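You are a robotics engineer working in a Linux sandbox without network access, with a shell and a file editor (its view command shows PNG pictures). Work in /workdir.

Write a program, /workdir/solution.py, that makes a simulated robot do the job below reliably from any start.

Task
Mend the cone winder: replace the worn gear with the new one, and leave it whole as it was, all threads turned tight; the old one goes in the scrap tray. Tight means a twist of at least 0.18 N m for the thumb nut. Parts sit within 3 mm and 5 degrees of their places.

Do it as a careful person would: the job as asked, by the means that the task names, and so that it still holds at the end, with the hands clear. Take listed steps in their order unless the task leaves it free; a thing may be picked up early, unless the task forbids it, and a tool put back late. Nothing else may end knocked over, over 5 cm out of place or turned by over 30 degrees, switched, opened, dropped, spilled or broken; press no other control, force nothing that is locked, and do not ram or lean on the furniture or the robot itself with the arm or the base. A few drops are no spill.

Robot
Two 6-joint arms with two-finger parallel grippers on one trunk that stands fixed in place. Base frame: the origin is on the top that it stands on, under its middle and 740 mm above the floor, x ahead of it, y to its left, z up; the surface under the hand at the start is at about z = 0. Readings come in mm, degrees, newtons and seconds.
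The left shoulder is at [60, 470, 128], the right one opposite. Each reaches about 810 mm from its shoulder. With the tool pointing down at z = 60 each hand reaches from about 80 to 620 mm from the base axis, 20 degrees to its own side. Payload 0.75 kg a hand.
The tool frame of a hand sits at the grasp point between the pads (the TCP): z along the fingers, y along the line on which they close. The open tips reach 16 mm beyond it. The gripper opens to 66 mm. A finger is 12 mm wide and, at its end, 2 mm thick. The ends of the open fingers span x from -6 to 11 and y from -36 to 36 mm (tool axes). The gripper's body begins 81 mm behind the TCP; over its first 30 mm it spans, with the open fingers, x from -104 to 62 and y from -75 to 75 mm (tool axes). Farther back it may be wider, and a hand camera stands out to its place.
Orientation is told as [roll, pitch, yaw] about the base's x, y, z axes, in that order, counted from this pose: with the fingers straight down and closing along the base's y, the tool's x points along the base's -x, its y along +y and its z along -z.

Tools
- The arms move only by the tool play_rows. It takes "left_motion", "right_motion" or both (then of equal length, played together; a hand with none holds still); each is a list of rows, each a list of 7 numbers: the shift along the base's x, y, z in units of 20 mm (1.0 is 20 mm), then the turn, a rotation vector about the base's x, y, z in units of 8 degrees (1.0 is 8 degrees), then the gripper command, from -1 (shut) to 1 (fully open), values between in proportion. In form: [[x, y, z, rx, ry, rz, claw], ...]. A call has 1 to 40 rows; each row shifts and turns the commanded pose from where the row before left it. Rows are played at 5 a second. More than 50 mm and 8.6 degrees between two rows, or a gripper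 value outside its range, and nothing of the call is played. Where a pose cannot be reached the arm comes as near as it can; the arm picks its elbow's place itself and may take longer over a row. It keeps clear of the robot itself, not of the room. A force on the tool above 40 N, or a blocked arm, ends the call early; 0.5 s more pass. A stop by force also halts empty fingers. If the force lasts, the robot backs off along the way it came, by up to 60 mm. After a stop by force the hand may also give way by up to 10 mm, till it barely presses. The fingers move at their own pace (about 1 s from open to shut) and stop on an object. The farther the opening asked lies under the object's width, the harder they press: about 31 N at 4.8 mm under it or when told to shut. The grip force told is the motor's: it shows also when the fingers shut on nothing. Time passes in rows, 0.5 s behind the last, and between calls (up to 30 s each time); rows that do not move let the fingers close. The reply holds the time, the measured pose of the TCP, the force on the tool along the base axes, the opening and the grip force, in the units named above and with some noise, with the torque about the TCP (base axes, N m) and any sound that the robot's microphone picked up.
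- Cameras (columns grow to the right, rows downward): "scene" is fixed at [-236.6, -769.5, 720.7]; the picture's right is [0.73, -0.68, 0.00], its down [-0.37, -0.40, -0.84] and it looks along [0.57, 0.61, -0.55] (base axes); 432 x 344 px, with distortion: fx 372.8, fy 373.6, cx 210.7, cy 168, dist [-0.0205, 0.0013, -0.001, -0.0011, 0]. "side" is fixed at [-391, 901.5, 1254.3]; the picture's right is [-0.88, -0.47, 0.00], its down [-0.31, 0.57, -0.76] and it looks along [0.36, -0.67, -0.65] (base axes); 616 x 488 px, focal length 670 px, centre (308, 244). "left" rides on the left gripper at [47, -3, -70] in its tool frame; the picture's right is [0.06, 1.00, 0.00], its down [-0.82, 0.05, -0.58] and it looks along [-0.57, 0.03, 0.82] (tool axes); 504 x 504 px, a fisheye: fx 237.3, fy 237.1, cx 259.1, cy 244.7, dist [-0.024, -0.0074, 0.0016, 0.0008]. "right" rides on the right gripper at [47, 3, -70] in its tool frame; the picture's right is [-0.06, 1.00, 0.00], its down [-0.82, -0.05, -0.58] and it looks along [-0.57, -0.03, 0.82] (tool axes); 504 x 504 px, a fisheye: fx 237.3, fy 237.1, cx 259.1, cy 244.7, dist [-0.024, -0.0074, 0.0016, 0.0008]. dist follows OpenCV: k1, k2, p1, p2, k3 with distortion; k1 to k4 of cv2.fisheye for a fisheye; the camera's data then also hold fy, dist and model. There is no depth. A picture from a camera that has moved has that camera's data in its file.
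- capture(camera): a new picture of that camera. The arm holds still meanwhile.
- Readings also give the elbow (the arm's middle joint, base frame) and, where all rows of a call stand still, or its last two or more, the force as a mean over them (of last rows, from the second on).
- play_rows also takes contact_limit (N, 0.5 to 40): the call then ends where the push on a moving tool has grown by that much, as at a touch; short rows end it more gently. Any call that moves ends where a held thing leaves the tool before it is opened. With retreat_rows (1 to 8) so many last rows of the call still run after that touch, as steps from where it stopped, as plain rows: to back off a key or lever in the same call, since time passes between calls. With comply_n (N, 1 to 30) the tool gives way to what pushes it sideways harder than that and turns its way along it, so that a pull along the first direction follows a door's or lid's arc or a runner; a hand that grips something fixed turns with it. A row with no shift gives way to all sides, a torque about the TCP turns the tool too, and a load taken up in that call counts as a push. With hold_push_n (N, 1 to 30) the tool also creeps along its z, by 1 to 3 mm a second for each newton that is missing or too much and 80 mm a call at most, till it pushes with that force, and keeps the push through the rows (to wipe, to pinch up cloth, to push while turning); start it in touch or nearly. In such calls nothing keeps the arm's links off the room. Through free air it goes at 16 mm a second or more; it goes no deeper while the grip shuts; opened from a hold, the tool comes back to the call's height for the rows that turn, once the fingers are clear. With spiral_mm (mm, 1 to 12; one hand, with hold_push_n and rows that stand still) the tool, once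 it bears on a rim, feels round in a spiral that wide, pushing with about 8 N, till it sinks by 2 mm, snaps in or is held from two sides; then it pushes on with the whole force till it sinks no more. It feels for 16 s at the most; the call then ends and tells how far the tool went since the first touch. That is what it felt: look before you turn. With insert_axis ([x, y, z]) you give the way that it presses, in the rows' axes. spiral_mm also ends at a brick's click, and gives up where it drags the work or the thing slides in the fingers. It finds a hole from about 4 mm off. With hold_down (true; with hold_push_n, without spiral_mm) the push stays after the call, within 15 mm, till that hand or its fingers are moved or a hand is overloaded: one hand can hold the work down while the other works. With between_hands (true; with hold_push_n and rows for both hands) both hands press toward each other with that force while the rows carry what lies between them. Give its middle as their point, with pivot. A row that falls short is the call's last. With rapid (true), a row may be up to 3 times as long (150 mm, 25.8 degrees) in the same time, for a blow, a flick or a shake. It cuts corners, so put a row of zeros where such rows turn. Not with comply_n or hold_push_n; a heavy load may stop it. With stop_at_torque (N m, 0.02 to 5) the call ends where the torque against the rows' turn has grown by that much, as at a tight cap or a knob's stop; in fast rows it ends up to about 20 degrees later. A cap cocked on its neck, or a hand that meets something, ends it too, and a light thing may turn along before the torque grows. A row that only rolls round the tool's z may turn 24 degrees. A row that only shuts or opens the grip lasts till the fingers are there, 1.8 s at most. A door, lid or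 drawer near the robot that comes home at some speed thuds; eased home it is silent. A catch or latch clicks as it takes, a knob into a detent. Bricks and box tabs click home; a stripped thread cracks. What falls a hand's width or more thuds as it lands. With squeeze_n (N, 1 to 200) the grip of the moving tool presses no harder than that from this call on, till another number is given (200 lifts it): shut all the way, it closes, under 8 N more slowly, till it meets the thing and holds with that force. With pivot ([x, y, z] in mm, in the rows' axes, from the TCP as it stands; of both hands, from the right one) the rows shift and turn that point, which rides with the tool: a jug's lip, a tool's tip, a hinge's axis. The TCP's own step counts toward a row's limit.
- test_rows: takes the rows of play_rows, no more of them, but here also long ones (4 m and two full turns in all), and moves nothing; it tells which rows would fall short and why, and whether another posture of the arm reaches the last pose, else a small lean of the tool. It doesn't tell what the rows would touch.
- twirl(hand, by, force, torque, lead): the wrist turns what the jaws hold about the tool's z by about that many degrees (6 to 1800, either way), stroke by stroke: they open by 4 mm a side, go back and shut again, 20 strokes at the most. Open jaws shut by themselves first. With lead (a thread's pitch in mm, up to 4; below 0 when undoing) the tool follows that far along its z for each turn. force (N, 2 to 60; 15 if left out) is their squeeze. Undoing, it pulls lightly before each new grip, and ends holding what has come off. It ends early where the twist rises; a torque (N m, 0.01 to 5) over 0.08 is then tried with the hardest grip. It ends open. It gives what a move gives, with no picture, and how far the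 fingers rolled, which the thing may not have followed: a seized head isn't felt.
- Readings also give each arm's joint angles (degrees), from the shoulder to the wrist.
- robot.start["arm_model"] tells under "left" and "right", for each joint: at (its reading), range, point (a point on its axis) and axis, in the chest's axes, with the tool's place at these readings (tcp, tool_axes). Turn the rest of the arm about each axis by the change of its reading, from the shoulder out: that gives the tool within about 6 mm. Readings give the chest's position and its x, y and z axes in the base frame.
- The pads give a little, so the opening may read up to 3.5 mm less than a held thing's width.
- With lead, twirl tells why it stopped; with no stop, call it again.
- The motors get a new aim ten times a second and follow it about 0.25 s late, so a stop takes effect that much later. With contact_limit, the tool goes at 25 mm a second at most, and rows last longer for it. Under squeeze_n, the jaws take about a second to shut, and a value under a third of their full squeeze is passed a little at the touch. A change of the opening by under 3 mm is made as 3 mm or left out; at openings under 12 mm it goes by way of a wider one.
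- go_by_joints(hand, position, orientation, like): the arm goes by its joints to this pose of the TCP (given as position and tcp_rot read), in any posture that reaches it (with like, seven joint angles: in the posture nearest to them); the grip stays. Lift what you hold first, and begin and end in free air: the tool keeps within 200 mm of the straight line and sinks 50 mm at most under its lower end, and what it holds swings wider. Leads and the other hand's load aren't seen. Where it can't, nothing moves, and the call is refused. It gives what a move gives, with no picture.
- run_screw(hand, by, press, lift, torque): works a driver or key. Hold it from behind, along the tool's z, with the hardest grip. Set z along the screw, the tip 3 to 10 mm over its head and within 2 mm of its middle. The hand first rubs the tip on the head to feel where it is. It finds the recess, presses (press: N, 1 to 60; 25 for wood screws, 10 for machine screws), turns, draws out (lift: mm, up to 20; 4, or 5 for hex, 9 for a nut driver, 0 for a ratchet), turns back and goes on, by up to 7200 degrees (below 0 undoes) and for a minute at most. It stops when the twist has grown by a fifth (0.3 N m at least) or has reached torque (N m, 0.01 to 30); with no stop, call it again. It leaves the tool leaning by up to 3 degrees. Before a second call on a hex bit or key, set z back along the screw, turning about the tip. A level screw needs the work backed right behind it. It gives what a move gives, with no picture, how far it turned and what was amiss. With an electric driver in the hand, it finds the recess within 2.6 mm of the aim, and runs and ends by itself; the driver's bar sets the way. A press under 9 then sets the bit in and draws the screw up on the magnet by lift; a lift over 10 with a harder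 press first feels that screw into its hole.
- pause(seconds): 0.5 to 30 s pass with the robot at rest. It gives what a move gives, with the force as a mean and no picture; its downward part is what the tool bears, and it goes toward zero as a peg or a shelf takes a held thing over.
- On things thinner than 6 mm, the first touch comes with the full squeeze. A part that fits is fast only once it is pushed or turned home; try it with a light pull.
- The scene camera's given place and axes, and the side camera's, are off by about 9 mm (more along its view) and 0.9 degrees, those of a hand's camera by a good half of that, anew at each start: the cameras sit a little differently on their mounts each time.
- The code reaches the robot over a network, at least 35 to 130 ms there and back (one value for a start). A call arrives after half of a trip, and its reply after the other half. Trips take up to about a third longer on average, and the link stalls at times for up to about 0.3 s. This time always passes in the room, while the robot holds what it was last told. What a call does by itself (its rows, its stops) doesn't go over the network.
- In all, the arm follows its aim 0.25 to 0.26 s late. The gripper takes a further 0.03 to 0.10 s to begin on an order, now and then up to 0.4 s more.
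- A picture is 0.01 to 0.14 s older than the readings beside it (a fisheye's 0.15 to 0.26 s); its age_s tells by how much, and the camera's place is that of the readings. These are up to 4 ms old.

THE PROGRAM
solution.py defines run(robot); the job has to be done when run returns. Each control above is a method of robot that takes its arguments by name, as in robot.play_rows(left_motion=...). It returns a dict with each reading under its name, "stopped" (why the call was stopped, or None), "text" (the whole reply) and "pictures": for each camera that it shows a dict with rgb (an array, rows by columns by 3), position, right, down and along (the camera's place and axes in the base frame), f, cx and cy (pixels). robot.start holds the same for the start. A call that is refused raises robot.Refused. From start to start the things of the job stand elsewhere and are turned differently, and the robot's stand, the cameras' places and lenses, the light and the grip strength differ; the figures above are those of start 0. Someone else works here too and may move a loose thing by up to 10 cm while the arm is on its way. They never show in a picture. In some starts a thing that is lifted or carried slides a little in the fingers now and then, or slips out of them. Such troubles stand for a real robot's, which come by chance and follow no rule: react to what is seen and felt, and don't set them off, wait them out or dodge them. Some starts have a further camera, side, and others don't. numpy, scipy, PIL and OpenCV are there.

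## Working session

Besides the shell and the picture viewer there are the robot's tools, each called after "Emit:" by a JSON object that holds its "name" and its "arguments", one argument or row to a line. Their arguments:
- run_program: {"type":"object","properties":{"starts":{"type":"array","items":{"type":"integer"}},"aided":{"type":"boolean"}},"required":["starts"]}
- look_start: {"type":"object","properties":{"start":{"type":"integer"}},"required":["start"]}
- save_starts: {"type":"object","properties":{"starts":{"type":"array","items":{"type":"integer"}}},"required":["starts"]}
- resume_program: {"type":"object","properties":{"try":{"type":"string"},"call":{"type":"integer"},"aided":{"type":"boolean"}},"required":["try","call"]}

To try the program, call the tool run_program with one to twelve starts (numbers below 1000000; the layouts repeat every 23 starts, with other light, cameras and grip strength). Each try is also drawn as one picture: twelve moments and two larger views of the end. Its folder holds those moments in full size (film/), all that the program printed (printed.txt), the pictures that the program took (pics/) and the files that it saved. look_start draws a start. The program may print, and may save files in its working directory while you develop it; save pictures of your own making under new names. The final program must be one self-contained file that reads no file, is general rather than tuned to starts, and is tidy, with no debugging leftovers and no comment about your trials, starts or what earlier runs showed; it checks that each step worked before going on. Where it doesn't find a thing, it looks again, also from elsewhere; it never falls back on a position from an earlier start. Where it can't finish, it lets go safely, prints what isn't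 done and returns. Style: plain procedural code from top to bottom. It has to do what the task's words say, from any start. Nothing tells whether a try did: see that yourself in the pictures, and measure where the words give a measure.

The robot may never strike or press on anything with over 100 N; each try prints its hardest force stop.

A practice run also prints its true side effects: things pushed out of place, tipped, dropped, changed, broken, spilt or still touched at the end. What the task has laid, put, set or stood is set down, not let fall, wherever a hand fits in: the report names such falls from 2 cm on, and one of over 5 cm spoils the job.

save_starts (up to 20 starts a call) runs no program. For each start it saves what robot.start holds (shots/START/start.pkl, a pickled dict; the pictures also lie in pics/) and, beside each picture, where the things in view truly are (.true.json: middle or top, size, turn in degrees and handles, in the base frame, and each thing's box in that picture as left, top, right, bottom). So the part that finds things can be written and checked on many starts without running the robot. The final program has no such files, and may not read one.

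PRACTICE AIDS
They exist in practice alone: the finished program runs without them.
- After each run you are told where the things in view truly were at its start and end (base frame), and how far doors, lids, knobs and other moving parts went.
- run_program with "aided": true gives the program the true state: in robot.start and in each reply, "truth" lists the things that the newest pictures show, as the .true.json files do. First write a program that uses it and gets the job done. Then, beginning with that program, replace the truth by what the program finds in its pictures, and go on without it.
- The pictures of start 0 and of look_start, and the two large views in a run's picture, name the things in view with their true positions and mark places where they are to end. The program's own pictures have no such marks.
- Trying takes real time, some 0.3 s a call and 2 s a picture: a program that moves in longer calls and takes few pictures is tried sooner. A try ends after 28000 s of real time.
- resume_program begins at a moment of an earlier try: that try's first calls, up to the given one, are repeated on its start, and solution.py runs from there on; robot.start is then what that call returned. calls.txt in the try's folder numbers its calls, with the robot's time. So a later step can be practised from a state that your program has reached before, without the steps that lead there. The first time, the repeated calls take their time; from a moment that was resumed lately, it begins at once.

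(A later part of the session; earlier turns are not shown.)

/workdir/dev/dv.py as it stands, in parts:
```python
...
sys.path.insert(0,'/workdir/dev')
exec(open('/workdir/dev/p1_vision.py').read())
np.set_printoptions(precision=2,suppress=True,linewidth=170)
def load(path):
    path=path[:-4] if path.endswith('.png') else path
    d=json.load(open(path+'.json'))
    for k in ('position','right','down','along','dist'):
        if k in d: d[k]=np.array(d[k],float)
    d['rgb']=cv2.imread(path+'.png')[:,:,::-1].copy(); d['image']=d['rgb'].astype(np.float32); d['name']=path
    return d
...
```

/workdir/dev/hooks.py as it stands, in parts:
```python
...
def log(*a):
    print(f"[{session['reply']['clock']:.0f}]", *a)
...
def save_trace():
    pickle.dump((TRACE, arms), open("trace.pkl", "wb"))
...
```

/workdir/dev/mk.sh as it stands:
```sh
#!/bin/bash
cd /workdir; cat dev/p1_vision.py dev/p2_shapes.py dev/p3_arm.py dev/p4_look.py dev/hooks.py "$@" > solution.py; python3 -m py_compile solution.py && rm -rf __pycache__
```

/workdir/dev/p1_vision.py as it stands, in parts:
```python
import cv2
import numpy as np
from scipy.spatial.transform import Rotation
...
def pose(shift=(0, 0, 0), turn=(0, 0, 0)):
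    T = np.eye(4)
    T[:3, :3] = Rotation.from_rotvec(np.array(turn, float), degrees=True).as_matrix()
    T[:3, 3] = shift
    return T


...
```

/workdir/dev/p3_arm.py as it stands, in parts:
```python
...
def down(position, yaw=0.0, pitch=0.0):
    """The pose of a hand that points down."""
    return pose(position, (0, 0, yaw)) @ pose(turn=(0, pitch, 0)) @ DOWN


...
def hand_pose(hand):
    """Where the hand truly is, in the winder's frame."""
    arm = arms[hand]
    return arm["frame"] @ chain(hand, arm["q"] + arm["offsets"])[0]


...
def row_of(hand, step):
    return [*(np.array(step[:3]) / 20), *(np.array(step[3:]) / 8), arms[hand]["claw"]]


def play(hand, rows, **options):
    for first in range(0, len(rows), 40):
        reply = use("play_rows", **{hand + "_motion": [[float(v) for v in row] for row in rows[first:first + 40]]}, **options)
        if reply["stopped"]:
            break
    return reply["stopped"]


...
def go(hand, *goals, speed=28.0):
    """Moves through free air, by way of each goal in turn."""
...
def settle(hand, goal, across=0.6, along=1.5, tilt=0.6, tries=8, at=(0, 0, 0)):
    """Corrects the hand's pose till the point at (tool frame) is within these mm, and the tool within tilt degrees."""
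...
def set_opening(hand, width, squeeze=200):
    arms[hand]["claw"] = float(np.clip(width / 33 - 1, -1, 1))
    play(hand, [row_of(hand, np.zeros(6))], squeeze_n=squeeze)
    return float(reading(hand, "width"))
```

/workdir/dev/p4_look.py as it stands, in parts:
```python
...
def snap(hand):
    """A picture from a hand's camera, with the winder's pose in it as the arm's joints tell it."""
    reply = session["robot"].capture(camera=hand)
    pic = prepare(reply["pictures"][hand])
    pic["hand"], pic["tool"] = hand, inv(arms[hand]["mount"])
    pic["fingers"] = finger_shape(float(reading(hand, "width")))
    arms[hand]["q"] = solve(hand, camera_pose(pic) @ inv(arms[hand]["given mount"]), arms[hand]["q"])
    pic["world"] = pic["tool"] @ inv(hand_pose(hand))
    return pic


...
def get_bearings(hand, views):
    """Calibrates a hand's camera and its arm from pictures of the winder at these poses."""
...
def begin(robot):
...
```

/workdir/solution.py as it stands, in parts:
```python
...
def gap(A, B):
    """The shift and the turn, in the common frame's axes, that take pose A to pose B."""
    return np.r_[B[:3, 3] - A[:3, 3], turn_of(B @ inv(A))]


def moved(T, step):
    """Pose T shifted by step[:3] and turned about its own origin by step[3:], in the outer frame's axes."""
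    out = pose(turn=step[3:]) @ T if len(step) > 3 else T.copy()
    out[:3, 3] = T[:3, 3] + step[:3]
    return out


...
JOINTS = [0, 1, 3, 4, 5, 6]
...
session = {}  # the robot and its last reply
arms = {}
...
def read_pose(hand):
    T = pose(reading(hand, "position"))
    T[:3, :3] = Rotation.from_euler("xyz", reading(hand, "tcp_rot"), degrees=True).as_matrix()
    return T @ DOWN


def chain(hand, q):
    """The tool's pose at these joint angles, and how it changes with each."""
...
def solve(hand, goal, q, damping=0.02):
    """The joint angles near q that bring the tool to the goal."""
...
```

Emit:
{"name": "run_program", "arguments": {
  "starts": [1],
  "aided": true
}}

```text
start 1: the program ran to its end; ended at 65 s after 48 calls; force stops 1, the hardest at 46 N; side effects: none; picture: runs/008_start1/film.png
truly, at the start (base frame, mm): drive gear middle [255.0, 82.0, 58.0], turned -90.0 degrees; spindle gear middle [255.0, -40.0, 58.0], turned -90.0 degrees; new gear middle [161.0, -240.0, 19.0], turned -94.0 degrees; bridge plate middle [255.0, 30.0, 62.0], turned -90.0 degrees; thumb nut middle [255.0, 10.0, 75.0], turned -90.0 degrees; winding head middle [255.0, -40.0, 104.0], turned -90.0 degrees; winder crank middle [255.0, 99.0, 96.0], turned -90.0 degrees; worn gear middle [255.0, 10.0, 44.0], turned -84.0 degrees; scrap tray top [270.0, -340.0, 15.0], turned -90.0 degrees; cone winder base middle [255.0, 30.0, 44.0], turned -90.0 degrees; scrap tray middle [270.0, -340.0, 22.0], turned -90.0 degrees; cone winder project board middle [320.0, -70.0, 6.0], turned -90.0 degrees; cone winder leaflet middle [580.0, -402.0, 133.0], turned -91.0 degrees; blue t-shirt middle [422.0, 421.0, 34.0], its own corners (two of the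 hem, then the upper outer ends) [[422.0, 352.0, 2.0], [422.0, 409.0, 1.0], [516.0, 450.0, 1.0], [340.0, 362.0, 5.0]], the middle of its top edge [427.0, 512.0, 2.0], 21% lying open; paper tape roll middle [650.0, 220.0, 8.0], turned -90.0 degrees; ribbon reel middle [640.0, 315.0, 11.0], turned -20.0 degrees
truly, at the end (base frame, mm): drive gear middle [255.0, 82.0, 58.0], turned -90.0 degrees; spindle gear middle [255.0, -40.0, 58.0], turned -90.0 degrees; new gear middle [161.0, -240.0, 19.0], turned -94.0 degrees; bridge plate middle [255.0, 30.0, 62.0], turned -90.0 degrees; thumb nut middle [255.0, 10.0, 75.0], turned -90.0 degrees; winding head middle [255.0, -40.0, 104.0], turned -90.0 degrees; winder crank middle [255.0, 99.0, 96.0], turned -90.0 degrees; worn gear middle [255.0, 10.0, 44.0], turned -84.0 degrees; scrap tray top [270.0, -340.0, 15.0], turned -90.0 degrees; cone winder base middle [255.0, 30.0, 44.0], turned -90.0 degrees; cone winder project board middle [320.0, -70.0, 6.0], turned -90.0 degrees; scrap tray middle [270.0, -340.0, 22.0], turned -90.0 degrees; cone winder leaflet middle [580.0, -402.0, 133.0], turned -91.0 degrees
3] M [-0.09, -0.05, 0.01] w 15.6 0.0 None ['stops so far: 1, the hardest at 46 N']
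[36] side left [ 2.23 10.49 99.67] [-18.06  18.51  83.78] F [2.4, -7.2, 7.1] M [0.03, 0.07, -0.01] w 15.4 0.0 None ['stops so far: 1, the hardest at 46 N']
[38] side left [  2.81   1.87 100.06] [-17.93  17.96  83.49] F [-2.0, 4.2, -0.5] M [-0.09, -0.05, 0.01] w 15.9 0.1 None ['stops so far: 1, the hardest at 46 N']
[40] side left [ 1.67  2.6  99.68] [-18.06  18.61  83.85] F [2.5, -8.2, 7.1] M [0.02, 0.11, 0.06] w 15.6 0.1 None ['stops so far: 1, the hardest at 46 N']
[40] TRUE cone winder base [255.0, 30.0, 44.0] -90.0 0
[41] back left [  0.83   7.53 100.32] [-16.7   17.75  83.78] F [0.5, -1.9, 1.0] M [-0.09, -0.01, 0.06] w 15.9 0.2 None ['stops so far: 1, the hardest at 46 N']
[43] back left [  0.74   9.26 104.65] [-15.64  17.21  83.76] F [-0.2, -0.4, -1.6] M [-0.11, -0.06, 0.0] w 15.9 0.1 None ['stops so far: 1, the hardest at 46 N']
[44] back left [  1.01   8.89 115.86] [-15.63  17.2   83.72] F [0.3, -1.0, -2.4] M [-0.09, -0.05, -0.01] w 15.9 0.0 None ['stops so far: 1, the hardest at 46 N']
[49] free left [ -0.06  11.99 102.51] [-14.71  16.23  84.04] F [-0.7, 2.4, 0.9] M [0.12, 0.05, 0.0] w 15.9 0.0 None ['stops so far: 1, the hardest at 46 N']
[53] hold left [ 1.58  7.1  99.51] [-16.52  17.14  83.59] F [-0.8, 6.5, 16.4] M [0.18, 0.25, -0.13] w 16.1 1.6 None ['stops so far: 1, the hardest at 46 N']
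[56] hold left [ 1.68  6.99 99.61] [-16.52  17.14  83.59] F [-1.6, 5.5, 16.3] M [0.23, 0.27, -0.07] w 16.1 1.0 None ['stops so far: 1, the hardest at 46 N']
[56] TRUE cone winder base [255.0, 30.0, 44.0] -90.0 0
[57] back left [ 1.28  7.11 99.81] [-16.47  17.18  83.77] F [-0.1, 0.4, 5.4] M [-0.16, 0.02, 0.08] w 15.6 0.1 None ['stops so far: 1, the hardest at 46 N']
[59] back left [  0.5   10.61 100.38] [-15.09  16.5   83.56] F [-1.1, 2.4, -0.1] M [-0.06, -0.06, 0.0] w 15.6 0.1 None ['stops so far: 1, the hardest at 46 N']
[60] back left [  0.2   11.2  103.46] [-14.51  16.27  83.72] F [-1.6, 2.6, -0.5] M [-0.09, -0.01, 0.0] w 15.9 0.1 None ['stops so far: 1, the hardest at 46 N']
[62] back left [ -0.02  11.48 107.24] [-13.92  16.06  83.78] F [-1.1, 1.2, -0.8] M [-0.13, -0.05, 0.0] w 15.9 0.0 None ['stops so far: 1, the hardest at 46 N']
[64] back left [  0.55  10.95 112.  ] [-13.55  15.94  83.85] F [0.3, 1.2, -1.7] M [-0.08, -0.03, 0.02] w 15.9 0.0 None ['stops so far: 1, the hardest at 46 N']
[65] look left 506 0.92 [-0.58  1.29 -5.92  0.2   0.18  0.1 ] [  2.72   6.38 153.55]
```

```bash
cd /workdir && sed -n 1,22p runs/008_start1/printed.txt | cut -c1-330
```

```text
/workdir/runs/008_start1 True
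[0] winder [254.   8.   0.] [ 0.  0. -5.]
[5] mount left 189 1.0 [ 6.37  5.51  0.04 -0.33 -0.01  0.33] [-0.08 -0.23  0.07  0.3   0.01 -0.29]
[5] look left 767 0.95 [ 7.   -5.96  0.94  2.45  1.87  1.3 ] [ 18.36  50.04 213.39]
[9] look left 719 0.97 [-0.06  0.82 -0.17 -0.    0.67 -0.5 ] [ 19.84  60.36 186.43]
[12] look left 742 0.98 [ 0.68 -0.54  1.45 -0.07  0.26 -0.02] [  1.53  42.91 152.1 ]
[15] look left 455 0.93 [ 1.13 -1.25  1.18 -0.52 -0.12  0.38] [  0.05  12.51 107.64]
[16] STATE nut
[18] push left [  0.28  11.39 100.02] [-14.9   16.69  83.79] F [-0.7, 2.2, 7.5] M [0.16, 0.15, -0.04] w 15.9 0.5 None []
[20] push left [ 0.88 10.56 99.87] [-15.28  16.79  83.81] F [-1.7, 3.8, 14.5] M [0.21, 0.12, -0.06] w 16.1 0.6 None []
[21] push left [ 1.08 10.12 99.82] [-15.71  16.99  83.72] F [-1.4, 7.5, 18.0] M [0.22, 0.24, -0.06] w 16.1 0.4 None []
[23] push left [ 1.39  9.59 99.74] [-16.25  17.1   83.76] F [-2.2, 6.8, 17.6] M [0.22, 0.2, -0.12] w 16.1 0.9 None []
[24] push left [ 1.78  8.45 99.39] [-16.69  17.31  83.68] F [-3.3, 7.7, 20.6] M [0.23, 0.26, -0.11] w 16.1 1.5 None []
[26] push left [ 1.98  8.2  99.34] [-17.12  17.51  83.59] F [-3.2, 11.3, 29.1] M [0.31, 0.42, -0.16] w 16.3 2.2 None []
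[27] push left [ 2.18  8.17 99.31] [-17.35  17.61  83.6 ] F [-4.0, 15.0, 34.3] M [0.35, 0.52, -0.23] w 16.8 2.5 None []
[28] push left [ 1.86  7.95 99.7 ] [-17.57  17.86  83.57] F [-0.4, 1.7, 4.9] M [-0.09, 0.02, -0.02] w 15.9 0.5 stopped in row 3 (left hand): the force on the tool passed its limit at 46 N (the readings are from after the stop); the commanded pose is now the measured one ['stops so far: 1, the hardest at 46 N', 'stopped in row 3 
[30] push left [ 1.95  7.94 99.81] [-17.51  17.92  83.65] F [-0.6, 0.4, 6.1] M [0.12, 0.12, -0.06] w 15.9 0.3 None ['stops so far: 1, the hardest at 46 N']
[32] side left [  8.77   8.31 100.1 ] [-17.89  17.94  83.58] F [-2.0, 4.0, 0.0] M [-0.09, -0.06, 0.04] w 15.9 0.1 None ['stops so far: 1, the hardest at 46 N']
[33] side left [ 3.73  7.32 99.85] [-18.35  17.73  84.16] F [6.1, -3.4, 7.2] M [0.03, 0.08, -0.01] w 15.2 0.0 None ['stops so far: 1, the hardest at 46 N']
[35] side left [  3.17   7.69 100.12] [-18.12  17.96  83.71] F [-0.7, 2.9, 1.3] M [-0.09, -0.05, 0.01] w 15.6 0.0 None ['stops so far: 1, the hardest at 46 N']
[36] side left [ 2.23 10.49 99.67] [-18.06  18.51  83.78] F [2.4, -7.2, 7.1] M [0.03, 0.07, -0.01] w 15.4 0.0 None ['stops so far: 1, the hardest at 46 N']
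[38] side left [  2.81   1.87 100.06] [-17.93  17.96  83.49] F [-2.0, 4.2, -0.5] M [-0.09, -0.05, 0.01] w 15.9 0.1 None ['stops so far: 1, the hardest at 46 N']
```

```bash
cd /workdir && cat > dev/stiff.py <<'E'
import sys,pickle
src=open('/workdir/solution.py').read(); exec(src)
T_,A=pickle.load(open(sys.argv[1],'rb')); arms.update(A); hand=sys.argv[2]
cmd=chain(hand,arms[hand]['at'])[0]; aim=arms[hand]['at'].copy()
rows=[]
for t in T_:
    r=t['reply']; m=t['args'].get(hand+'_motion')
    if t['args'].get('hold_push_n') or r['stopped']: break
    if m is None: continue
    for row in m: cmd=moved(cmd,np.r_[np.array(row[:3])*20,np.array(row[3:6])*8]); aim=solve(hand,cmd,aim)
    q=t['q'][hand]; J=chain(hand,q)[1]
    F=np.array(r.get(hand+'_mean force',r[hand+'_force'])); M=np.array(r[hand+'_moment'])
    tau=-(np.degrees(J[:3]).T@F/1000+J[3:].T@M)
    print((aim-q),tau); rows.append(np.r_[aim-q,tau])
R=np.array(rows)
for j in range(6):
    k=np.polyfit(R[:,j],R[:,6+j],1); print(j,k,np.std(R[:,6+j]-np.polyval(k,R[:,j])))
E
python3 dev/stiff.py runs/008_start1/trace.pkl left
```

```text
[ 0.08  1.1  -0.89  0.04  0.06  0.04] [ 0.33 -0.82 -1.6   0.17 -1.06  0.05]
[-0.45 -1.86  0.96  1.02 -1.14 -0.28] [-0.19 -0.03  1.54 -0.06  1.2  -0.02]
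[-0.53 -1.7   1.41  2.25 -2.23 -1.79] [0.53 0.15 1.58 0.11 0.99 0.  ]
[-0.58 -1.49  1.06  2.26 -1.97 -2.01] [ 0.23 -0.34  0.48  0.04  0.57 -0.01]
[-0.54  0.82  0.13  2.5  -1.81 -2.79] [-0.33 -0.18 -1.32  0.02 -0.92  0.01]
[-0.67  0.84  1.07  2.87 -2.04 -3.32] [ 0.06  0.95  0.75 -0.05  0.11 -0.  ]
[-0.74  0.71  0.86  2.49 -1.83 -2.65] [-0.27  0.47  0.13 -0.05 -0.12  0.03]
[-0.71  0.97  0.99  2.35 -2.1  -2.72] [-0.16  3.57  1.99 -0.27 -0.04 -0.02]
[-0.69  1.28  1.25  2.45 -2.28 -2.9 ] [ 0.04  6.4   3.2  -0.26 -0.18  0.01]
[-0.67  1.72  1.29  2.41 -2.33 -2.86] [ 0.26  8.47  3.98 -0.37 -0.37 -0.03]
[-0.69  2.18  1.29  2.54 -2.28 -3.09] [ 0.16  9.86  4.66 -0.39 -0.35  0.04]
[-0.68  2.49  1.48  2.51 -2.34 -3.09] [-0.02  9.64  4.51 -0.48 -0.39  0.  ]
[-0.64  2.98  1.44  2.45 -2.36 -3.04] [ 0.7  13.75  6.42 -0.53 -0.5  -0.02]
[-0.61  3.41  1.55  2.53 -2.68 -3.18] [ 0.88 15.86  6.76 -0.55 -0.99  0.01]
0 [0.27 0.32] 0.34386981584204157
1 [2.86 2.09] 3.1480067542014094
2 [ 3.12 -0.73] 1.6361047134969613
3 [-0.16  0.15] 0.2070404568274168
4 [-0.03 -0.21] 0.660019838048418
5 [0.   0.02] 0.021706343973307916
```

```bash
cd /workdir && cat > /tmp/c.py <<'E'
import sys,pickle
src=open('/workdir/solution.py').read(); exec(src)
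T_,A=pickle.load(open(sys.argv[1],'rb')); arms.update(A); hand=sys.argv[2]
cmd=chain(hand,arms[hand]['at'])[0]
for t in T_[:16]:
    r=t['reply']; m=t['args'].get(hand+'_motion'); session['reply']=r
    if m is None: continue
    for row in m: cmd=moved(cmd,np.r_[np.array(row[:3])*20,np.array(row[3:6])*8])
    print(len(m),np.sum(m,0)[:6]*[20,20,20,8,8,8],gap(read_pose(hand),cmd),r['left_joint angles'], [l for l in r['text'].split('\n') if not l.startswith(('left_','right_','chest','clock','truth'))])
E
python3 /tmp/c.py runs/008_start1/trace.pkl left
```

```text
5 [-63.79 -52.46 -19.27  -0.26  -0.03  -4.99] [ 1.11 -3.86 -4.57  0.22  0.15 -0.05] [62.9, 24.4, 0.0, 58.5, 0.1, 97.2, 57.9] ["left joints allow a turn about the tool's z of: [230.0, -110.0]"]
12 [ -7.23  21.74 -13.67  -3.75  -1.27  50.72] [-0.62  1.38  9.76 -2.26 -0.02  0.16] [63.4, 19.0, 0.0, 72.3, -1.9, 87.4, 108.9] ["left joints allow a turn about the tool's z of: [280.0, -60.0]"]
11 [-17.97 -20.52 -32.28 -22.1   10.26  39.81] [-0.69 -1.13  8.79 -3.12 -0.04 -0.15] [61.9, 9.6, 0.0, 94.5, 10.1, 56.8, 144.7] ["left joints allow a turn about the tool's z of: [320.0, -30.0]"]
1 [0. 0. 0. 0. 0. 0.] [-0.09 -1.73  8.99 -3.02 -0.05 -0.35] [61.9, 9.4, 0.0, 94.8, 10.3, 56.5, 144.8] ["left joints allow a turn about the tool's z of: [320.0, -30.0]"]
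4 [  2.44 -34.58 -54.44   0.92   0.5   -1.26] [ 1.65 -5.61 -4.55 -1.69  0.55 -0.83] [63.6, 16.6, 0.0, 92.8, 10.7, 51.0, 144.6] ["left joints allow a turn about the tool's z of: [320.0, -30.0]"]
1 [-2.69  3.46 -9.67  0.51  0.3  -0.39] [ 0.26 -1.85 -9.92 -1.17  0.96 -0.96] [63.8, 16.8, 0.0, 93.4, 10.8, 50.2, 144.3] ["left joints allow a turn about the tool's z of: [320.0, -30.0]"]
1 [ 0.68  1.24 -6.03  0.14  0.12 -0.35] [ 1.84 -1.42 -7.95 -1.14  0.82 -0.4 ] [63.6, 17.3, 0.0, 94.2, 11.6, 49.3, 142.7] ["left joints allow a turn about the tool's z of: [310.0, -30.0]"]
5 [ 0.  0. -4.  0.  0.  0.] [  2.04  -1.22 -10.75  -0.96   0.71  -0.46] [63.6, 17.4, 0.0, 94.4, 11.9, 48.9, 142.5] ["left joints allow a turn about the tool's z of: [310.0, -30.0]"]
5 [ 0.  0. -4.  0.  0.  0.] [  1.44  -0.42 -14.65  -0.64   0.86  -0.54] [63.6, 17.4, 0.0, 94.5, 12.0, 48.4, 142.5] ["left joints allow a turn about the tool's z of: [310.0, -30.0]"]
5 [ 0.  0. -4.  0.  0.  0.] [  1.24  -0.02 -18.65  -0.22   1.01  -0.52] [63.6, 17.3, 0.0, 94.8, 12.2, 47.8, 142.2] ["left joints allow a turn about the tool's z of: [310.0, -30.0]"]
5 [ 0.  0. -4.  0.  0.  0.] [  0.94   0.48 -22.65   0.2    1.25  -0.64] [63.6, 17.1, 0.0, 95.2, 12.3, 47.1, 142.0] ["left joints allow a turn about the tool's z of: [310.0, -30.0]"]
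5 [ 0.  0. -4.  0.  0.  0.] [  0.54   1.58 -26.35   0.62   1.39  -0.62] [63.6, 17.1, 0.0, 95.4, 12.5, 46.6, 141.9] ["left joints allow a turn about the tool's z of: [310.0, -30.0]"]
5 [ 0.  0. -4.  0.  0.  0.] [  0.34   1.78 -30.35   1.03   1.53  -0.6 ] [63.5, 16.9, 0.0, 95.7, 12.6, 46.0, 141.7] ["left joints allow a turn about the tool's z of: [310.0, -30.0]"]
5 [ 0.  0. -4.  0.  0.  0.] [  0.14   1.78 -34.35   1.24   1.6   -0.64] [63.5, 16.8, 0.0, 95.9, 12.8, 45.6, 141.5] ["left joints allow a turn about the tool's z of: [310.0, -30.0]"]
5 [ 0.  0. -4.  0.  0.  0.] [  0.44   1.98 -38.75   1.54   1.57  -0.65] [63.5, 16.7, 0.0, 96.1, 13.1, 45.4, 141.4] ["left joints allow a turn about the tool's z of: [310.0, -30.0]", 'stops so far: 1, the hardest at 46 N', 'stopped in row 3 (left hand): the force on the tool passed its limit at 46 N (the readings are from after the stop); the commanded pose is now the measured one']
```

```bash
cd /workdir && cat > /tmp/c.py <<'E'
import sys,pickle
src=open('/workdir/solution.py').read(); exec(src)
T_,A=pickle.load(open(sys.argv[1],'rb')); arms.update(A); hand=sys.argv[2]
for mode in (0,1):
  cmd=chain(hand,arms[hand]['at'])[0]; aim=arms[hand]['at']
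  for t in T_[:9]:
    r=t['reply']; m=t['args'].get(hand+'_motion'); session['reply']=r
    if m is None: continue
    if mode==0:
        for row in m: cmd=moved(cmd,np.r_[np.array(row[:3])*20,np.array(row[3:6])*8])
    else: cmd=moved(cmd,np.sum(m,0)[:6]*[20,20,20,8,8,8])
    aim=solve(hand,cmd,aim)
    print(mode,len(m),gap(read_pose(hand),cmd),aim-t['q'][hand], t['q'][hand]-np.array(r['left_joint angles'])[JOINTS])
print(np.array(T_[2]['args']['left_motion'])[:,:6]*[20,20,20,8,8,8])
E
python3 /tmp/c.py runs/008_start1/trace.pkl left
```

```text
0 5 [ 1.11 -3.86 -4.57  0.22  0.15 -0.05] [ 0.08  1.1  -0.89  0.04  0.06  0.04] [-0.04  0.08 -0.03  0.06  0.07 -0.06]
0 12 [-0.62  1.38  9.76 -2.26 -0.02  0.16] [-0.45 -1.86  0.96  1.02 -1.14 -0.28] [ 0.01  0.    0.07  0.03 -0.04  0.01]
0 11 [-0.69 -1.13  8.79 -3.12 -0.04 -0.15] [-0.53 -1.7   1.41  2.25 -2.23 -1.79] [ 0.02  0.05  0.    0.11 -0.02 -0.09]
0 1 [-0.09 -1.73  8.99 -3.02 -0.05 -0.35] [-0.58 -1.49  1.06  2.26 -1.97 -2.01] [ 0.07  0.05  0.04 -0.1   0.01  0.03]
0 4 [ 1.65 -5.61 -4.55 -1.69  0.55 -0.83] [-0.54  0.82  0.13  2.5  -1.81 -2.79] [ 0.05 -0.04  0.09  0.02 -0.1   0.01]
0 1 [ 0.26 -1.85 -9.92 -1.17  0.96 -0.96] [-0.67  0.84  1.07  2.87 -2.04 -3.32] [ 0.02 -0.02  0.04 -0.01 -0.08  0.03]
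0 1 [ 1.84 -1.42 -7.95 -1.14  0.82 -0.4 ] [-0.74  0.71  0.86  2.49 -1.83 -2.65] [ 0.05  0.03  0.01  0.05 -0.04 -0.03]
0 5 [  2.04  -1.22 -10.75  -0.96   0.71  -0.46] [-0.71  0.97  0.99  2.35 -2.1  -2.72] [ 0.02 -0.03  0.05  0.04 -0.02  0.01]
1 5 [ 1.11 -3.86 -4.57  0.22  0.16 -0.05] [ 0.08  1.1  -0.89  0.04  0.06  0.04] [-0.04  0.08 -0.03  0.06  0.07 -0.06]
1 12 [-0.62  1.38  9.76 -2.55  0.09  0.15] [-0.55 -2.01  1.18  1.24 -1.42 -0.39] [ 0.01  0.    0.07  0.03 -0.04  0.01]
1 11 [-0.69 -1.13  8.79 -3.37 -0.22 -0.07] [-0.5  -1.86  1.71  2.23 -2.68 -1.77] [ 0.02  0.05  0.    0.11 -0.02 -0.09]
1 1 [-0.09 -1.73  8.99 -3.27 -0.23 -0.27] [-0.54 -1.66  1.36  2.23 -2.42 -1.98] [ 0.07  0.05  0.04 -0.1   0.01  0.03]
1 4 [ 1.65 -5.61 -4.55 -1.94  0.38 -0.76] [-0.51  0.66  0.45  2.51 -2.29 -2.79] [ 0.05 -0.04  0.09  0.02 -0.1   0.01]
1 1 [ 0.26 -1.85 -9.92 -1.42  0.79 -0.88] [-0.65  0.68  1.38  2.88 -2.51 -3.32] [ 0.02 -0.02  0.04 -0.01 -0.08  0.03]
1 1 [ 1.84 -1.42 -7.95 -1.4   0.65 -0.32] [-0.72  0.56  1.16  2.51 -2.3  -2.67] [ 0.05  0.03  0.01  0.05 -0.04 -0.03]
1 5 [  2.04  -1.22 -10.75  -1.21   0.54  -0.39] [-0.68  0.82  1.3   2.38 -2.57 -2.74] [ 0.02 -0.03  0.05  0.04 -0.02  0.01]
[[-3.25  6.74  8.78 -0.88 -0.42  3.22]
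 [ 1.56  2.05 -1.65 -0.21 -0.04  3.75]
 [-0.39  1.22 -1.87 -0.24 -0.05  3.96]
 [-0.45  1.39 -2.13 -0.27 -0.06  4.5 ]
 [ 0.25  1.91 -2.35 -0.2  -0.28  4.98]
 [-0.52  1.61 -2.47 -0.33 -0.08  5.23]
 [-0.53  1.61 -2.47 -0.33 -0.07  5.23]
 [-0.5   1.52 -2.35 -0.32 -0.07  4.96]
 [-0.46  1.38 -2.12 -0.29 -0.06  4.49]
 [-2.25  0.25 -1.87 -0.25 -0.05  3.69]
 [-0.35  1.07 -1.65 -0.22 -0.05  3.48]
 [-0.33  0.99 -1.52 -0.21 -0.04  3.21]]
```

```bash
cd /workdir && cat > /tmp/c.py <<'E'
import sys,pickle
src=open('/workdir/solution.py').read(); exec(src)
T_,A=pickle.load(open(sys.argv[1],'rb')); arms.update(A); hand=sys.argv[2]
off=arms[hand]['offsets']; print(off)
aim=arms[hand]['at']+off; cmd=chain(hand,aim)[0]
for t in T_[:16]:
    r=t['reply']; m=t['args'].get(hand+'_motion'); session['reply']=r
    if m is None: continue
    for row in m: cmd=moved(cmd,np.r_[np.array(row[:3])*20,np.array(row[3:6])*8])
    aim=solve(hand,cmd,aim); q=t['q'][hand]+off
    print(len(m),gap(chain(hand,q)[0],cmd),aim-q)
E
python3 /tmp/c.py runs/008_start1/trace.pkl left
```

```text
[ 0.7  -0.15  0.1   1.27  2.84  0.06]
5 [ 0.59 -6.17 -4.5   0.03  0.3  -0.1 ] [ 0.16  1.47 -1.49  0.26  0.17  0.1 ]
12 [-1.35 -1.05 10.29 -5.01  0.55 -0.18] [-1.01 -3.09  2.68  2.74 -3.82 -1.28]
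11 [-1.09 -2.86 11.55 -7.48 -1.3  -0.68] [-0.89 -3.82  4.85  4.6  -7.51 -4.84]
1 [-0.5  -3.47 11.78 -7.39 -1.31 -0.89] [-0.93 -3.62  4.5   4.61 -7.25 -5.06]
4 [ 1.3  -7.47 -1.76 -6.11 -0.63 -1.48] [-0.88 -1.14  3.74  5.33 -7.35 -6.48]
1 [-0.12 -3.74 -7.12 -5.59 -0.2  -1.61] [-1.01 -1.08  4.62  5.8  -7.53 -7.14]
1 [ 1.52 -3.24 -5.28 -5.52 -0.34 -1.03] [-1.09 -1.17  4.39  5.52 -7.27 -6.6 ]
5 [ 1.74 -3.01 -8.09 -5.33 -0.46 -1.1 ] [-1.06 -0.89  4.51  5.45 -7.53 -6.74]
5 [  1.13  -2.19 -11.93  -5.01  -0.31  -1.19] [-1.05 -0.57  4.76  5.62 -7.71 -7.01]
5 [  0.94  -1.75 -15.87  -4.59  -0.18  -1.17] [-1.02 -0.11  4.8   5.65 -7.76 -7.06]
5 [  0.62  -1.23 -19.78  -4.16   0.05  -1.31] [-1.04  0.37  4.79  5.86 -7.7  -7.38]
5 [  0.23  -0.09 -23.43  -3.74   0.18  -1.3 ] [-1.03  0.7   4.97  5.9  -7.75 -7.47]
5 [  0.03   0.15 -27.37  -3.31   0.31  -1.3 ] [-0.99  1.21  4.93  5.92 -7.77 -7.51]
5 [ -0.17   0.17 -31.34  -3.1    0.38  -1.34] [-0.96  1.66  5.03  6.09 -8.08 -7.76]
5 [  0.14   0.4  -35.72  -2.8    0.34  -1.35] [-0.94  2.16  5.12  6.07 -8.4  -7.91]
```

```bash
cd /workdir && cat > dev/e7.py <<'E'
def run(robot):
    begin(robot)
    go('right',down((60,-260,215)))
    get_bearings('left',[down((20,40,215)),down((20,60,190),45),down((0,60,180),85,20),down((0,60,180),-45,0)])
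    def turn(w,n=6):
        play('left',[row_of('left',np.r_[0,0,0,w]/n)]*n+[row_of('left',np.zeros(6))]*2)
    for i in range(4): turn([0,0,-45])
    for i in range(7): turn([0,0,45])
    for i in range(3): turn([0,0,-45])
    turn([-20,0,0]); turn([20,0,0]); turn([0,20,0]); turn([0,-40,0]); turn([0,20,0])
    save_trace()
E
python3 - <<'E'
import re
s=open('/workdir/dev/p4_look.py').read()
s=s.replace('''    reply = session["robot"].capture(camera=hand)\n''','''    time.sleep(0.4)  # a picture is older than the readings beside it, so the arm has to stand for a moment\n    reply = session["robot"].capture(camera=hand)\n''')
open('/workdir/dev/p4_look.py','w').write(s)
s=open('/workdir/dev/p1_vision.py').read()
s=s.replace('import cv2\n','import time\n\nimport cv2\n',1)
open('/workdir/dev/p1_vision.py','w').write(s)
E
dev/mk.sh dev/e7.py
```

```text
(no output)
```

Emit:
{"name": "run_program", "arguments": {
  "starts": [1]
}}

```text
start 1: the program ran to its end; ended at 62 s after 30 calls; force stops 0; side effects: none; picture: runs/009_start1/film.png
truly, at the start (base frame, mm): drive gear middle [255.0, 82.0, 58.0], turned -90.0 degrees; spindle gear middle [255.0, -40.0, 58.0], turned -90.0 degrees; new gear middle [161.0, -240.0, 19.0], turned -94.0 degrees; bridge plate middle [255.0, 30.0, 62.0], turned -90.0 degrees; thumb nut middle [255.0, 10.0, 75.0], turned -90.0 degrees; winding head middle [255.0, -40.0, 104.0], turned -90.0 degrees; winder crank middle [255.0, 99.0, 96.0], turned -90.0 degrees; worn gear middle [255.0, 10.0, 44.0], turned -84.0 degrees; scrap tray top [270.0, -340.0, 15.0], turned -90.0 degrees; cone winder base middle [255.0, 30.0, 44.0], turned -90.0 degrees; scrap tray middle [270.0, -340.0, 22.0], turned -90.0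 degrees; cone winder project board middle [320.0, -70.0, 6.0], turned -90.0 degrees; cone winder leaflet middle [580.0, -402.0, 133.0], turned -91.0 degrees; blue t-shirt middle [422.0, 421.0, 34.0], its own corners (two of the hem, then the upper outer ends) [[422.0, 352.0, 2.0], [422.0, 409.0, 1.0], [516.0, 450.0, 1.0], [340.0, 362.0, 5.0]], the middle of its top edge [427.0, 512.0, 2.0], 21% lying open; paper tape roll middle [650.0, 220.0, 8.0], turned -90.0 degrees; ribbon reel middle [640.0, 315.0, 11.0], turned -20.0 degrees
truly, at the end (base frame, mm): drive gear middle [255.0, 82.0, 58.0], turned -90.0 degrees; spindle gear middle [255.0, -40.0, 58.0], turned -90.0 degrees; new gear middle [161.0, -240.0, 19.0], turned -94.0 degrees; bridge plate middle [255.0, 30.0, 62.0], turned -90.0 degrees; thumb nut middle [255.0, 10.0, 75.0], turned -90.0 degrees; winding head middle [255.0, -40.0, 104.0], turned -90.0 degrees; winder crank middle [255.0, 99.0, 96.0], turned -90.0 degrees; worn gear middle [255.0, 10.0, 44.0], turned -84.0 degrees; scrap tray top [270.0, -340.0, 15.0], turned -90.0 degrees; cone winder base middle [255.0, 30.0, 44.0], turned -90.0 degrees; scrap tray middle [270.0, -340.0, 22.0], turned -90.0 degrees; cone winder project board middle [320.0, -70.0, 6.0], turned -90.0 degrees; cone winder leaflet middle [580.0, -402.0, 133.0], turned -91.0 degrees; blue t-shirt middle [422.0, 421.0, 34.0], its own corners (two of the hem, then the upper outer ends) [[422.0, 352.0, 2.0], [422.0, 409.0, 1.0], [516.0, 450.0, 1.0], [340.0, 362.0, 5.0]], the middle of its top edge [427.0, 512.0, 2.0], 21% lying open
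[0] winder [254.   8.   0.] [ 0.  0. -5.]
[5] mount left 189 1.0 [ 6.37  5.5   0.05 -0.33 -0.01  0.32] [-0.08 -0.23  0.06  0.3   0.01 -0.29]
[5] look left 771 0.96 [ 7.06 -5.83  0.81  2.46  1.84  1.3 ] [ 18.57  48.72 213.89]
[10] look left 725 0.98 [ 0.08  0.7  -0.2  -0.1   0.59  0.1 ] [ 20.45  61.03 188.17]
[13] look left 756 0.98 [ 0.04 -0.78  1.   -0.38  0.15 -0.18] [  1.88  61.1  183.01]
[20] look left 741 0.92 [ 0.19 -0.27 -0.1   0.07 -0.78  0.11] [ -3.08  57.56 177.32]
```

```bash
cd /workdir && cat > /tmp/c.py <<'E'
import sys,pickle
src=open('/workdir/solution.py').read(); exec(src)
T_,A=pickle.load(open(sys.argv[1],'rb')); arms.update(A); hand=sys.argv[2]
print(arms[hand]['offsets'])
def res(off,show=False):
  aim=arms[hand]['at']+off; cmd=chain(hand,aim)[0]; out=[]
  for t in T_:
    r=t['reply']; m=t['args'].get(hand+'_motion'); session['reply']=r
    if m is None: continue
    for row in m: cmd=moved(cmd,np.r_[np.array(row[:3])*20,np.array(row[3:6])*8])
    q=t['q'][hand]+off; aim=solve(hand,cmd,q); out.append(aim-q)
    if show: print(len(m),gap(chain(hand,q)[0],cmd),aim-q,q-off,[l[:80] for l in r['text'].split('\n') if not l.startswith(('left','right_','chest','clock','truth'))])
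  return np.array(out)
res(np.zeros(6),True)
E
python3 /tmp/c.py runs/009_start1/trace.pkl left
```

```text
[ 0.72  0.02 -0.12  0.99  2.72  0.32]
5 [ 0.81 -3.36 -4.97  0.12  0.06 -0.05] [ 0.1   0.82 -0.36  0.   -0.32  0.05] [62.85 24.76 57.94  0.19 97.65 57.83] []
12 [-0.77  0.69 10.07 -2.13  0.17 -0.08] [-0.45 -1.58  0.48  1.14 -0.74 -0.52] [ 63.38  18.45  72.84  -2.01  86.76 109.19] []
11 [-0.    0.82  7.62 -2.94  0.18  0.06] [-0.84 -1.73  1.5   2.29 -1.99 -1.67] [ 60.57   5.56  93.89  10.29  61.77 143.18] []
29 [ 1.26 -2.73 -4.81  0.59 -0.66 -0.61] [ 0.37  0.88 -0.39 -0.84 -0.23 -0.18] [64.59 16.1  78.46  1.8  82.1  19.39] []
8 [ 1.26 -2.13 -4.01 -0.06 -1.28 -0.49] [ 0.47  0.15  0.51 -1.12 -1.27 -0.02] [ 63.63  17.95  75.88   4.02  85.31 -26.78] []
8 [ 0.76 -2.93 -4.51 -0.95 -1.58 -0.56] [ 0.52 -0.44  1.46 -0.99 -2.56 -0.16] [ 63.49  20.33  72.22   4.07  90.   -71.64] []
8 [ 0.66 -2.83 -4.31 -1.79 -1.14 -0.55] [ 0.21 -0.93  2.17 -0.29 -3.33 -0.43] [  64.49   22.24   69.32    1.8    93.39 -115.55] []
8 [ 0.16 -1.63 -3.61 -2.14 -0.04 -0.36] [-0.28 -1.14  2.36  0.8  -3.21 -0.61] [  66.04   22.65   68.82   -1.69   93.63 -159.26] []
8 [ 1.26 -0.83 -4.11 -2.09 -0.82  0.56] [-0.18 -1.41  2.88  0.17 -3.72  0.28] [  64.87   22.72   68.62    1.34   93.78 -116.27] []
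8 [-0.14  0.17 10.09 -2.59 -2.33  0.2 ] [ 0.41 -2.69  2.09 -0.91 -2.79  0.5 ] [ 63.6   22.58  71.59   4.    90.22 -72.3 ] []
8 [ 0.26  0.57  9.89 -1.48 -2.16  0.42] [ 0.51 -1.92  0.97 -1.29 -1.39  0.96] [ 63.59  20.02  75.42   4.19  85.43 -27.76] []
8 [-0.24 -0.03 10.09 -1.19 -1.71  0.06] [ 0.49 -1.49  0.33 -1.06 -0.66  0.64] [64.47 18.47 77.74  2.02 82.53 18.57] []
8 [ 0.56 -1.13  9.59 -1.32 -0.33  0.19] [-0.11 -0.88 -0.5   0.23  0.04  0.06] [66.17 18.05 78.27 -1.82 82.2  65.55] []
8 [ 1.66 -2.53 -2.41 -0.6   1.02  0.26] [-0.59  0.55 -0.41  1.18 -0.32 -0.39] [ 67.33  18.03  76.08  -4.31  85.23 111.75] []
8 [ 1.66 -1.83 -4.51 -1.44  0.6   0.58] [-0.6  -0.24  1.16  1.12 -2.01  0.05] [ 67.19  20.62  71.77  -3.93  90.31 156.03] []
8 [ 0.36  0.17  9.29 -2.31  0.33 -0.14] [-0.58 -1.61  0.62  1.2  -1.05 -0.75] [ 67.32  20.19  75.05  -4.33  85.97 112.11] []
8 [ 0.56  0.67  9.99 -1.32 -0.34 -0.11] [-0.2  -1.22 -0.05  0.24 -0.07 -0.33] [66.27 18.4  77.83 -1.83 82.31 65.94] []
8 [ 1.46 -0.63  8.99 -1.11 -1.08 -0.25] [ 0.08 -0.96 -0.25 -0.5  -0.25 -0.13] [64.88 17.94 78.32  1.45 82.11 19.34] []
8 [ 1.16  0.37  8.29 -1.15 -1.66  0.19] [ 0.27 -1.34  0.44 -1.02 -1.05  0.5 ] [60.41  7.3  96.09 13.76 58.51  9.65] []
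8 [ 1.16 -3.23 -5.01  0.58 -0.66 -0.01] [ 0.43  0.95 -0.46 -0.88 -0.25  0.48] [64.53 16.03 78.53  1.83 82.12 18.73] []
8 [ 1.76 -2.13 -4.51  0.46 -0.06 -0.42] [ 0.1   1.02 -0.78 -0.33  0.21 -0.26] [57.4  23.08 70.08 18.55 94.17 12.83] []
8 [-0.54 -0.53  9.09 -1.26 -1.17  0.28] [ 0.45 -1.09  0.1  -0.93 -0.25  1.03] [ 72.98  13.62  86.84 -18.61  72.5   30.84] []
8 [ 2.36 -2.03 -4.51  0.66 -0.17  0.08] [ 0.03  1.02 -0.67 -0.44  0.17  0.15] [64.93 15.96 78.73  1.4  81.7  19.06] []
```

```bash
cd /workdir && sed -i 's/cmd=chain(hand,aim)\[0\]; out=\[\]/cmd=chain(hand,aim)[0]; print(turn_of(cmd@inv(DOWN))); cmd=down(cmd[:3,3]+[0,0,-2.7]); out=[]/' /tmp/c.py && python3 /tmp/c.py runs/009_start1/trace.pkl left | cut -c1-90; python3 - <<'E'
import pickle
for s in range(0,26,2):
    d=pickle.load(open(f'/workdir/shots/{s}/start.pkl','rb')); print(s,d['left_position'],d['left_tcp_rot'],d['right_position'],d['right_tcp_rot'])
E
```

```text
[ 0.72  0.02 -0.12  0.99  2.72  0.32]
[ 0.57  0.42 -0.05]
5 [ 0.81 -3.36 -7.67 -0.49 -0.31  0.01] [ 0.12  0.12  1.29 -0.05 -1.98  0.12] [62.85 24.76
12 [-0.77  0.69  7.37 -2.24 -0.53 -0.  ] [-0.19 -1.88  1.46  0.54 -1.82 -0.15] [ 63.38  18
11 [-0.    0.82  4.92 -2.57 -0.35  0.34] [-0.47 -1.66  1.84  1.36 -2.49 -0.88] [ 60.57   5
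29 [ 1.26 -2.73 -7.51 -0.12 -0.55 -0.57] [ 0.19  0.52  0.68 -0.42 -1.53 -0.38] [64.59 16.1
8 [ 1.26 -2.13 -6.71 -0.47 -0.7  -0.45] [ 0.16  0.11  1.11 -0.41 -1.93 -0.39] [ 63.63  17.
8 [ 0.76 -2.93 -7.21 -0.83 -0.87 -0.52] [ 0.26 -0.1   1.48 -0.42 -2.5  -0.4 ] [ 63.49  20.
8 [ 0.66 -2.83 -7.01 -1.21 -0.73 -0.51] [ 0.15 -0.37  1.85 -0.17 -2.87 -0.44] [  64.49   2
8 [ 0.16 -1.63 -6.31 -1.44 -0.15 -0.33] [-0.12 -0.66  2.17  0.42 -2.89 -0.38] [  66.04   2
8 [ 1.26 -0.83 -6.81 -1.51 -0.41  0.6 ] [-0.23 -0.85  2.56  0.3  -3.26  0.28] [  64.87   2
8 [-0.14  0.17  7.39 -2.47 -1.63  0.26] [ 0.16 -2.35  2.11 -0.34 -2.72  0.26] [ 63.6   22.
8 [ 0.26  0.57  7.19 -1.89 -1.58  0.48] [ 0.2  -1.95  1.57 -0.58 -2.05  0.59] [ 63.59  20.
8 [-0.24 -0.03  7.39 -1.9  -1.59  0.11] [ 0.31 -1.85  1.4  -0.64 -1.96  0.43] [64.47 18.47
8 [ 0.56 -1.13  6.89 -1.9  -0.75  0.23] [-0.04 -1.31  0.69  0.07 -1.41  0.22] [66.17 18.05
8 [ 1.66 -2.53 -5.11 -0.72  0.32  0.3 ] [-0.32  0.32  0.47  0.57 -1.34  0.03] [ 67.33  18.
8 [ 1.66 -1.83 -7.21 -1.03  0.02  0.62] [-0.29 -0.09  1.47  0.43 -2.3   0.45] [ 67.19  20.
8 [ 0.36  0.17  6.59 -2.42 -0.37 -0.11] [-0.31 -1.84  1.5   0.59 -2.07 -0.33] [ 67.32  20.
8 [ 0.56  0.67  7.29 -1.9  -0.75 -0.07] [-0.14 -1.66  1.14  0.08 -1.52 -0.17] [66.27 18.4 
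8 [ 1.46 -0.63  6.29 -1.82 -0.96 -0.2 ] [-0.1  -1.32  0.82 -0.08 -1.55 -0.33] [64.88 17.94
8 [ 1.16  0.37  5.59 -1.86 -1.53  0.2 ] [ 0.06 -1.5   1.38 -0.23 -2.26 -0.22] [60.41  7.3 
8 [ 1.16 -3.23 -7.71 -0.12 -0.55  0.03] [ 0.24  0.59  0.61 -0.46 -1.55  0.28] [64.53 16.03
8 [ 1.76 -2.13 -7.21 -0.19  0.06 -0.15] [-0.09  0.65  0.38  0.09 -1.01 -0.6 ] [57.4  23.08
8 [-0.54 -0.53  6.39 -1.94 -1.05  0.09] [ 0.29 -1.42  1.09 -0.7  -1.58  1.08] [ 72.98  13.
8 [ 2.36 -2.03 -7.21 -0.04 -0.05  0.12] [-0.15  0.66  0.41 -0.02 -1.13 -0.06] [64.93 15.96
0 [345.9, 78.3, 227.3] [0.7, 0.5, -0.1] [313.3, -165.8, 227.4] [-0.7, 0.6, 0.0]
2 [277.0, 88.6, 281.0] [0.7, 0.4, -0.1] [350.6, -227.8, 228.5] [-0.4, 0.6, 0.1]
4 [287.9, 39.2, 260.0] [0.7, 0.4, 0.0] [297.3, -194.1, 299.9] [-0.3, 0.2, 0.0]
6 [334.3, 119.1, 228.3] [0.5, 0.4, -0.1] [360.1, -213.2, 228.2] [-0.5, 0.6, 0.1]
8 [283.1, 65.2, 264.8] [0.7, 0.4, 0.0] [361.5, -210.2, 227.5] [-0.6, 0.7, 0.0]
10 [341.0, 98.6, 264.8] [0.7, 0.4, 0.1] [359.9, -213.5, 228.9] [-0.4, 0.5, 0.0]
12 [286.4, 48.7, 268.1] [0.8, 0.4, -0.1] [333.5, -253.1, 283.3] [-0.4, 0.5, 0.0]
14 [338.1, 107.1, 227.3] [0.7, 0.5, -0.1] [278.6, -219.5, 298.8] [-0.5, 0.4, 0.1]
16 [333.8, 118.9, 227.4] [0.7, 0.5, -0.1] [312.4, -165.5, 227.9] [-0.5, 0.6, 0.1]
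18 [346.0, 74.2, 227.4] [0.6, 0.5, -0.1] [363.3, -207.2, 228.2] [-0.5, 0.6, 0.1]
20 [347.9, 68.1, 226.8] [0.8, 0.5, -0.1] [347.0, -233.9, 229.0] [-0.5, 0.5, 0.0]
22 [274.3, 95.9, 285.2] [0.5, 0.3, -0.1] [363.7, -207.5, 227.4] [-0.6, 0.6, 0.0]
24 [352.3, 36.8, 227.2] [0.6, 0.4, -0.1] [350.6, -295.4, 294.2] [-0.4, 0.6, 0.1]
```

```bash
cd /workdir && cat > dev/e8.py <<'E'
TIP=np.array([3.6,0,16])
def tips(p,yaw,pitch=0): return down(p,yaw,pitch)@pose(-TIP)
def run(robot):
    begin(robot)
    go('right',down((60,-260,215)))
    get_bearings('left',[down((20,40,215)),down((20,60,190),45)])
    set_opening('left',0)
    G=tips((110,120,11),0,0)
    go('left',down((110,120,190))); go('left',moved(G,(0,0,20))); settle('left',moved(G,(0,0,5)),1,2,1)
    arm=arms['left']; aim=arm['aim'].copy()
    def to(a,n=3):
        nonlocal aim
        st=gap(chain('left',aim)[0],chain('left',a)[0]); aim=a
        play('left',[row_of('left',st/n)]*n+[row_of('left',np.zeros(6))]*4)
        r=session['reply']; J=chain('left',arm['q'])[1]; F=np.array(r['left_mean force']); T=chain('left',arm['q'])[0]
        M=np.cross(T[:3,:3]@TIP/1000,F)
        tau=-(np.degrees(J[:3]).T@F/1000+J[3:].T@M)
        log(aim-arm['q'],tau,F,hand_pose('left')[:3,3]); OUT.append(np.r_[aim-arm['q'],tau])
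    OUT=[]
    for i in range(5): to(solve('left',moved(chain('left',aim)[0],(0,0,-4)),aim))
    a0=aim.copy()
    for j,d in ((4,1.0),(3,1.0),(0,0.5),(2,0.4),(1,0.4)):
        for k in (1,2,0,-1,-2,0):
            a=a0.copy(); a[j]+=k*d; to(a)
    np.save('out.npy',OUT)
    go('left',moved(G,(0,0,60)))
E
dev/mk.sh dev/e8.py
```

```text
(no output)
```

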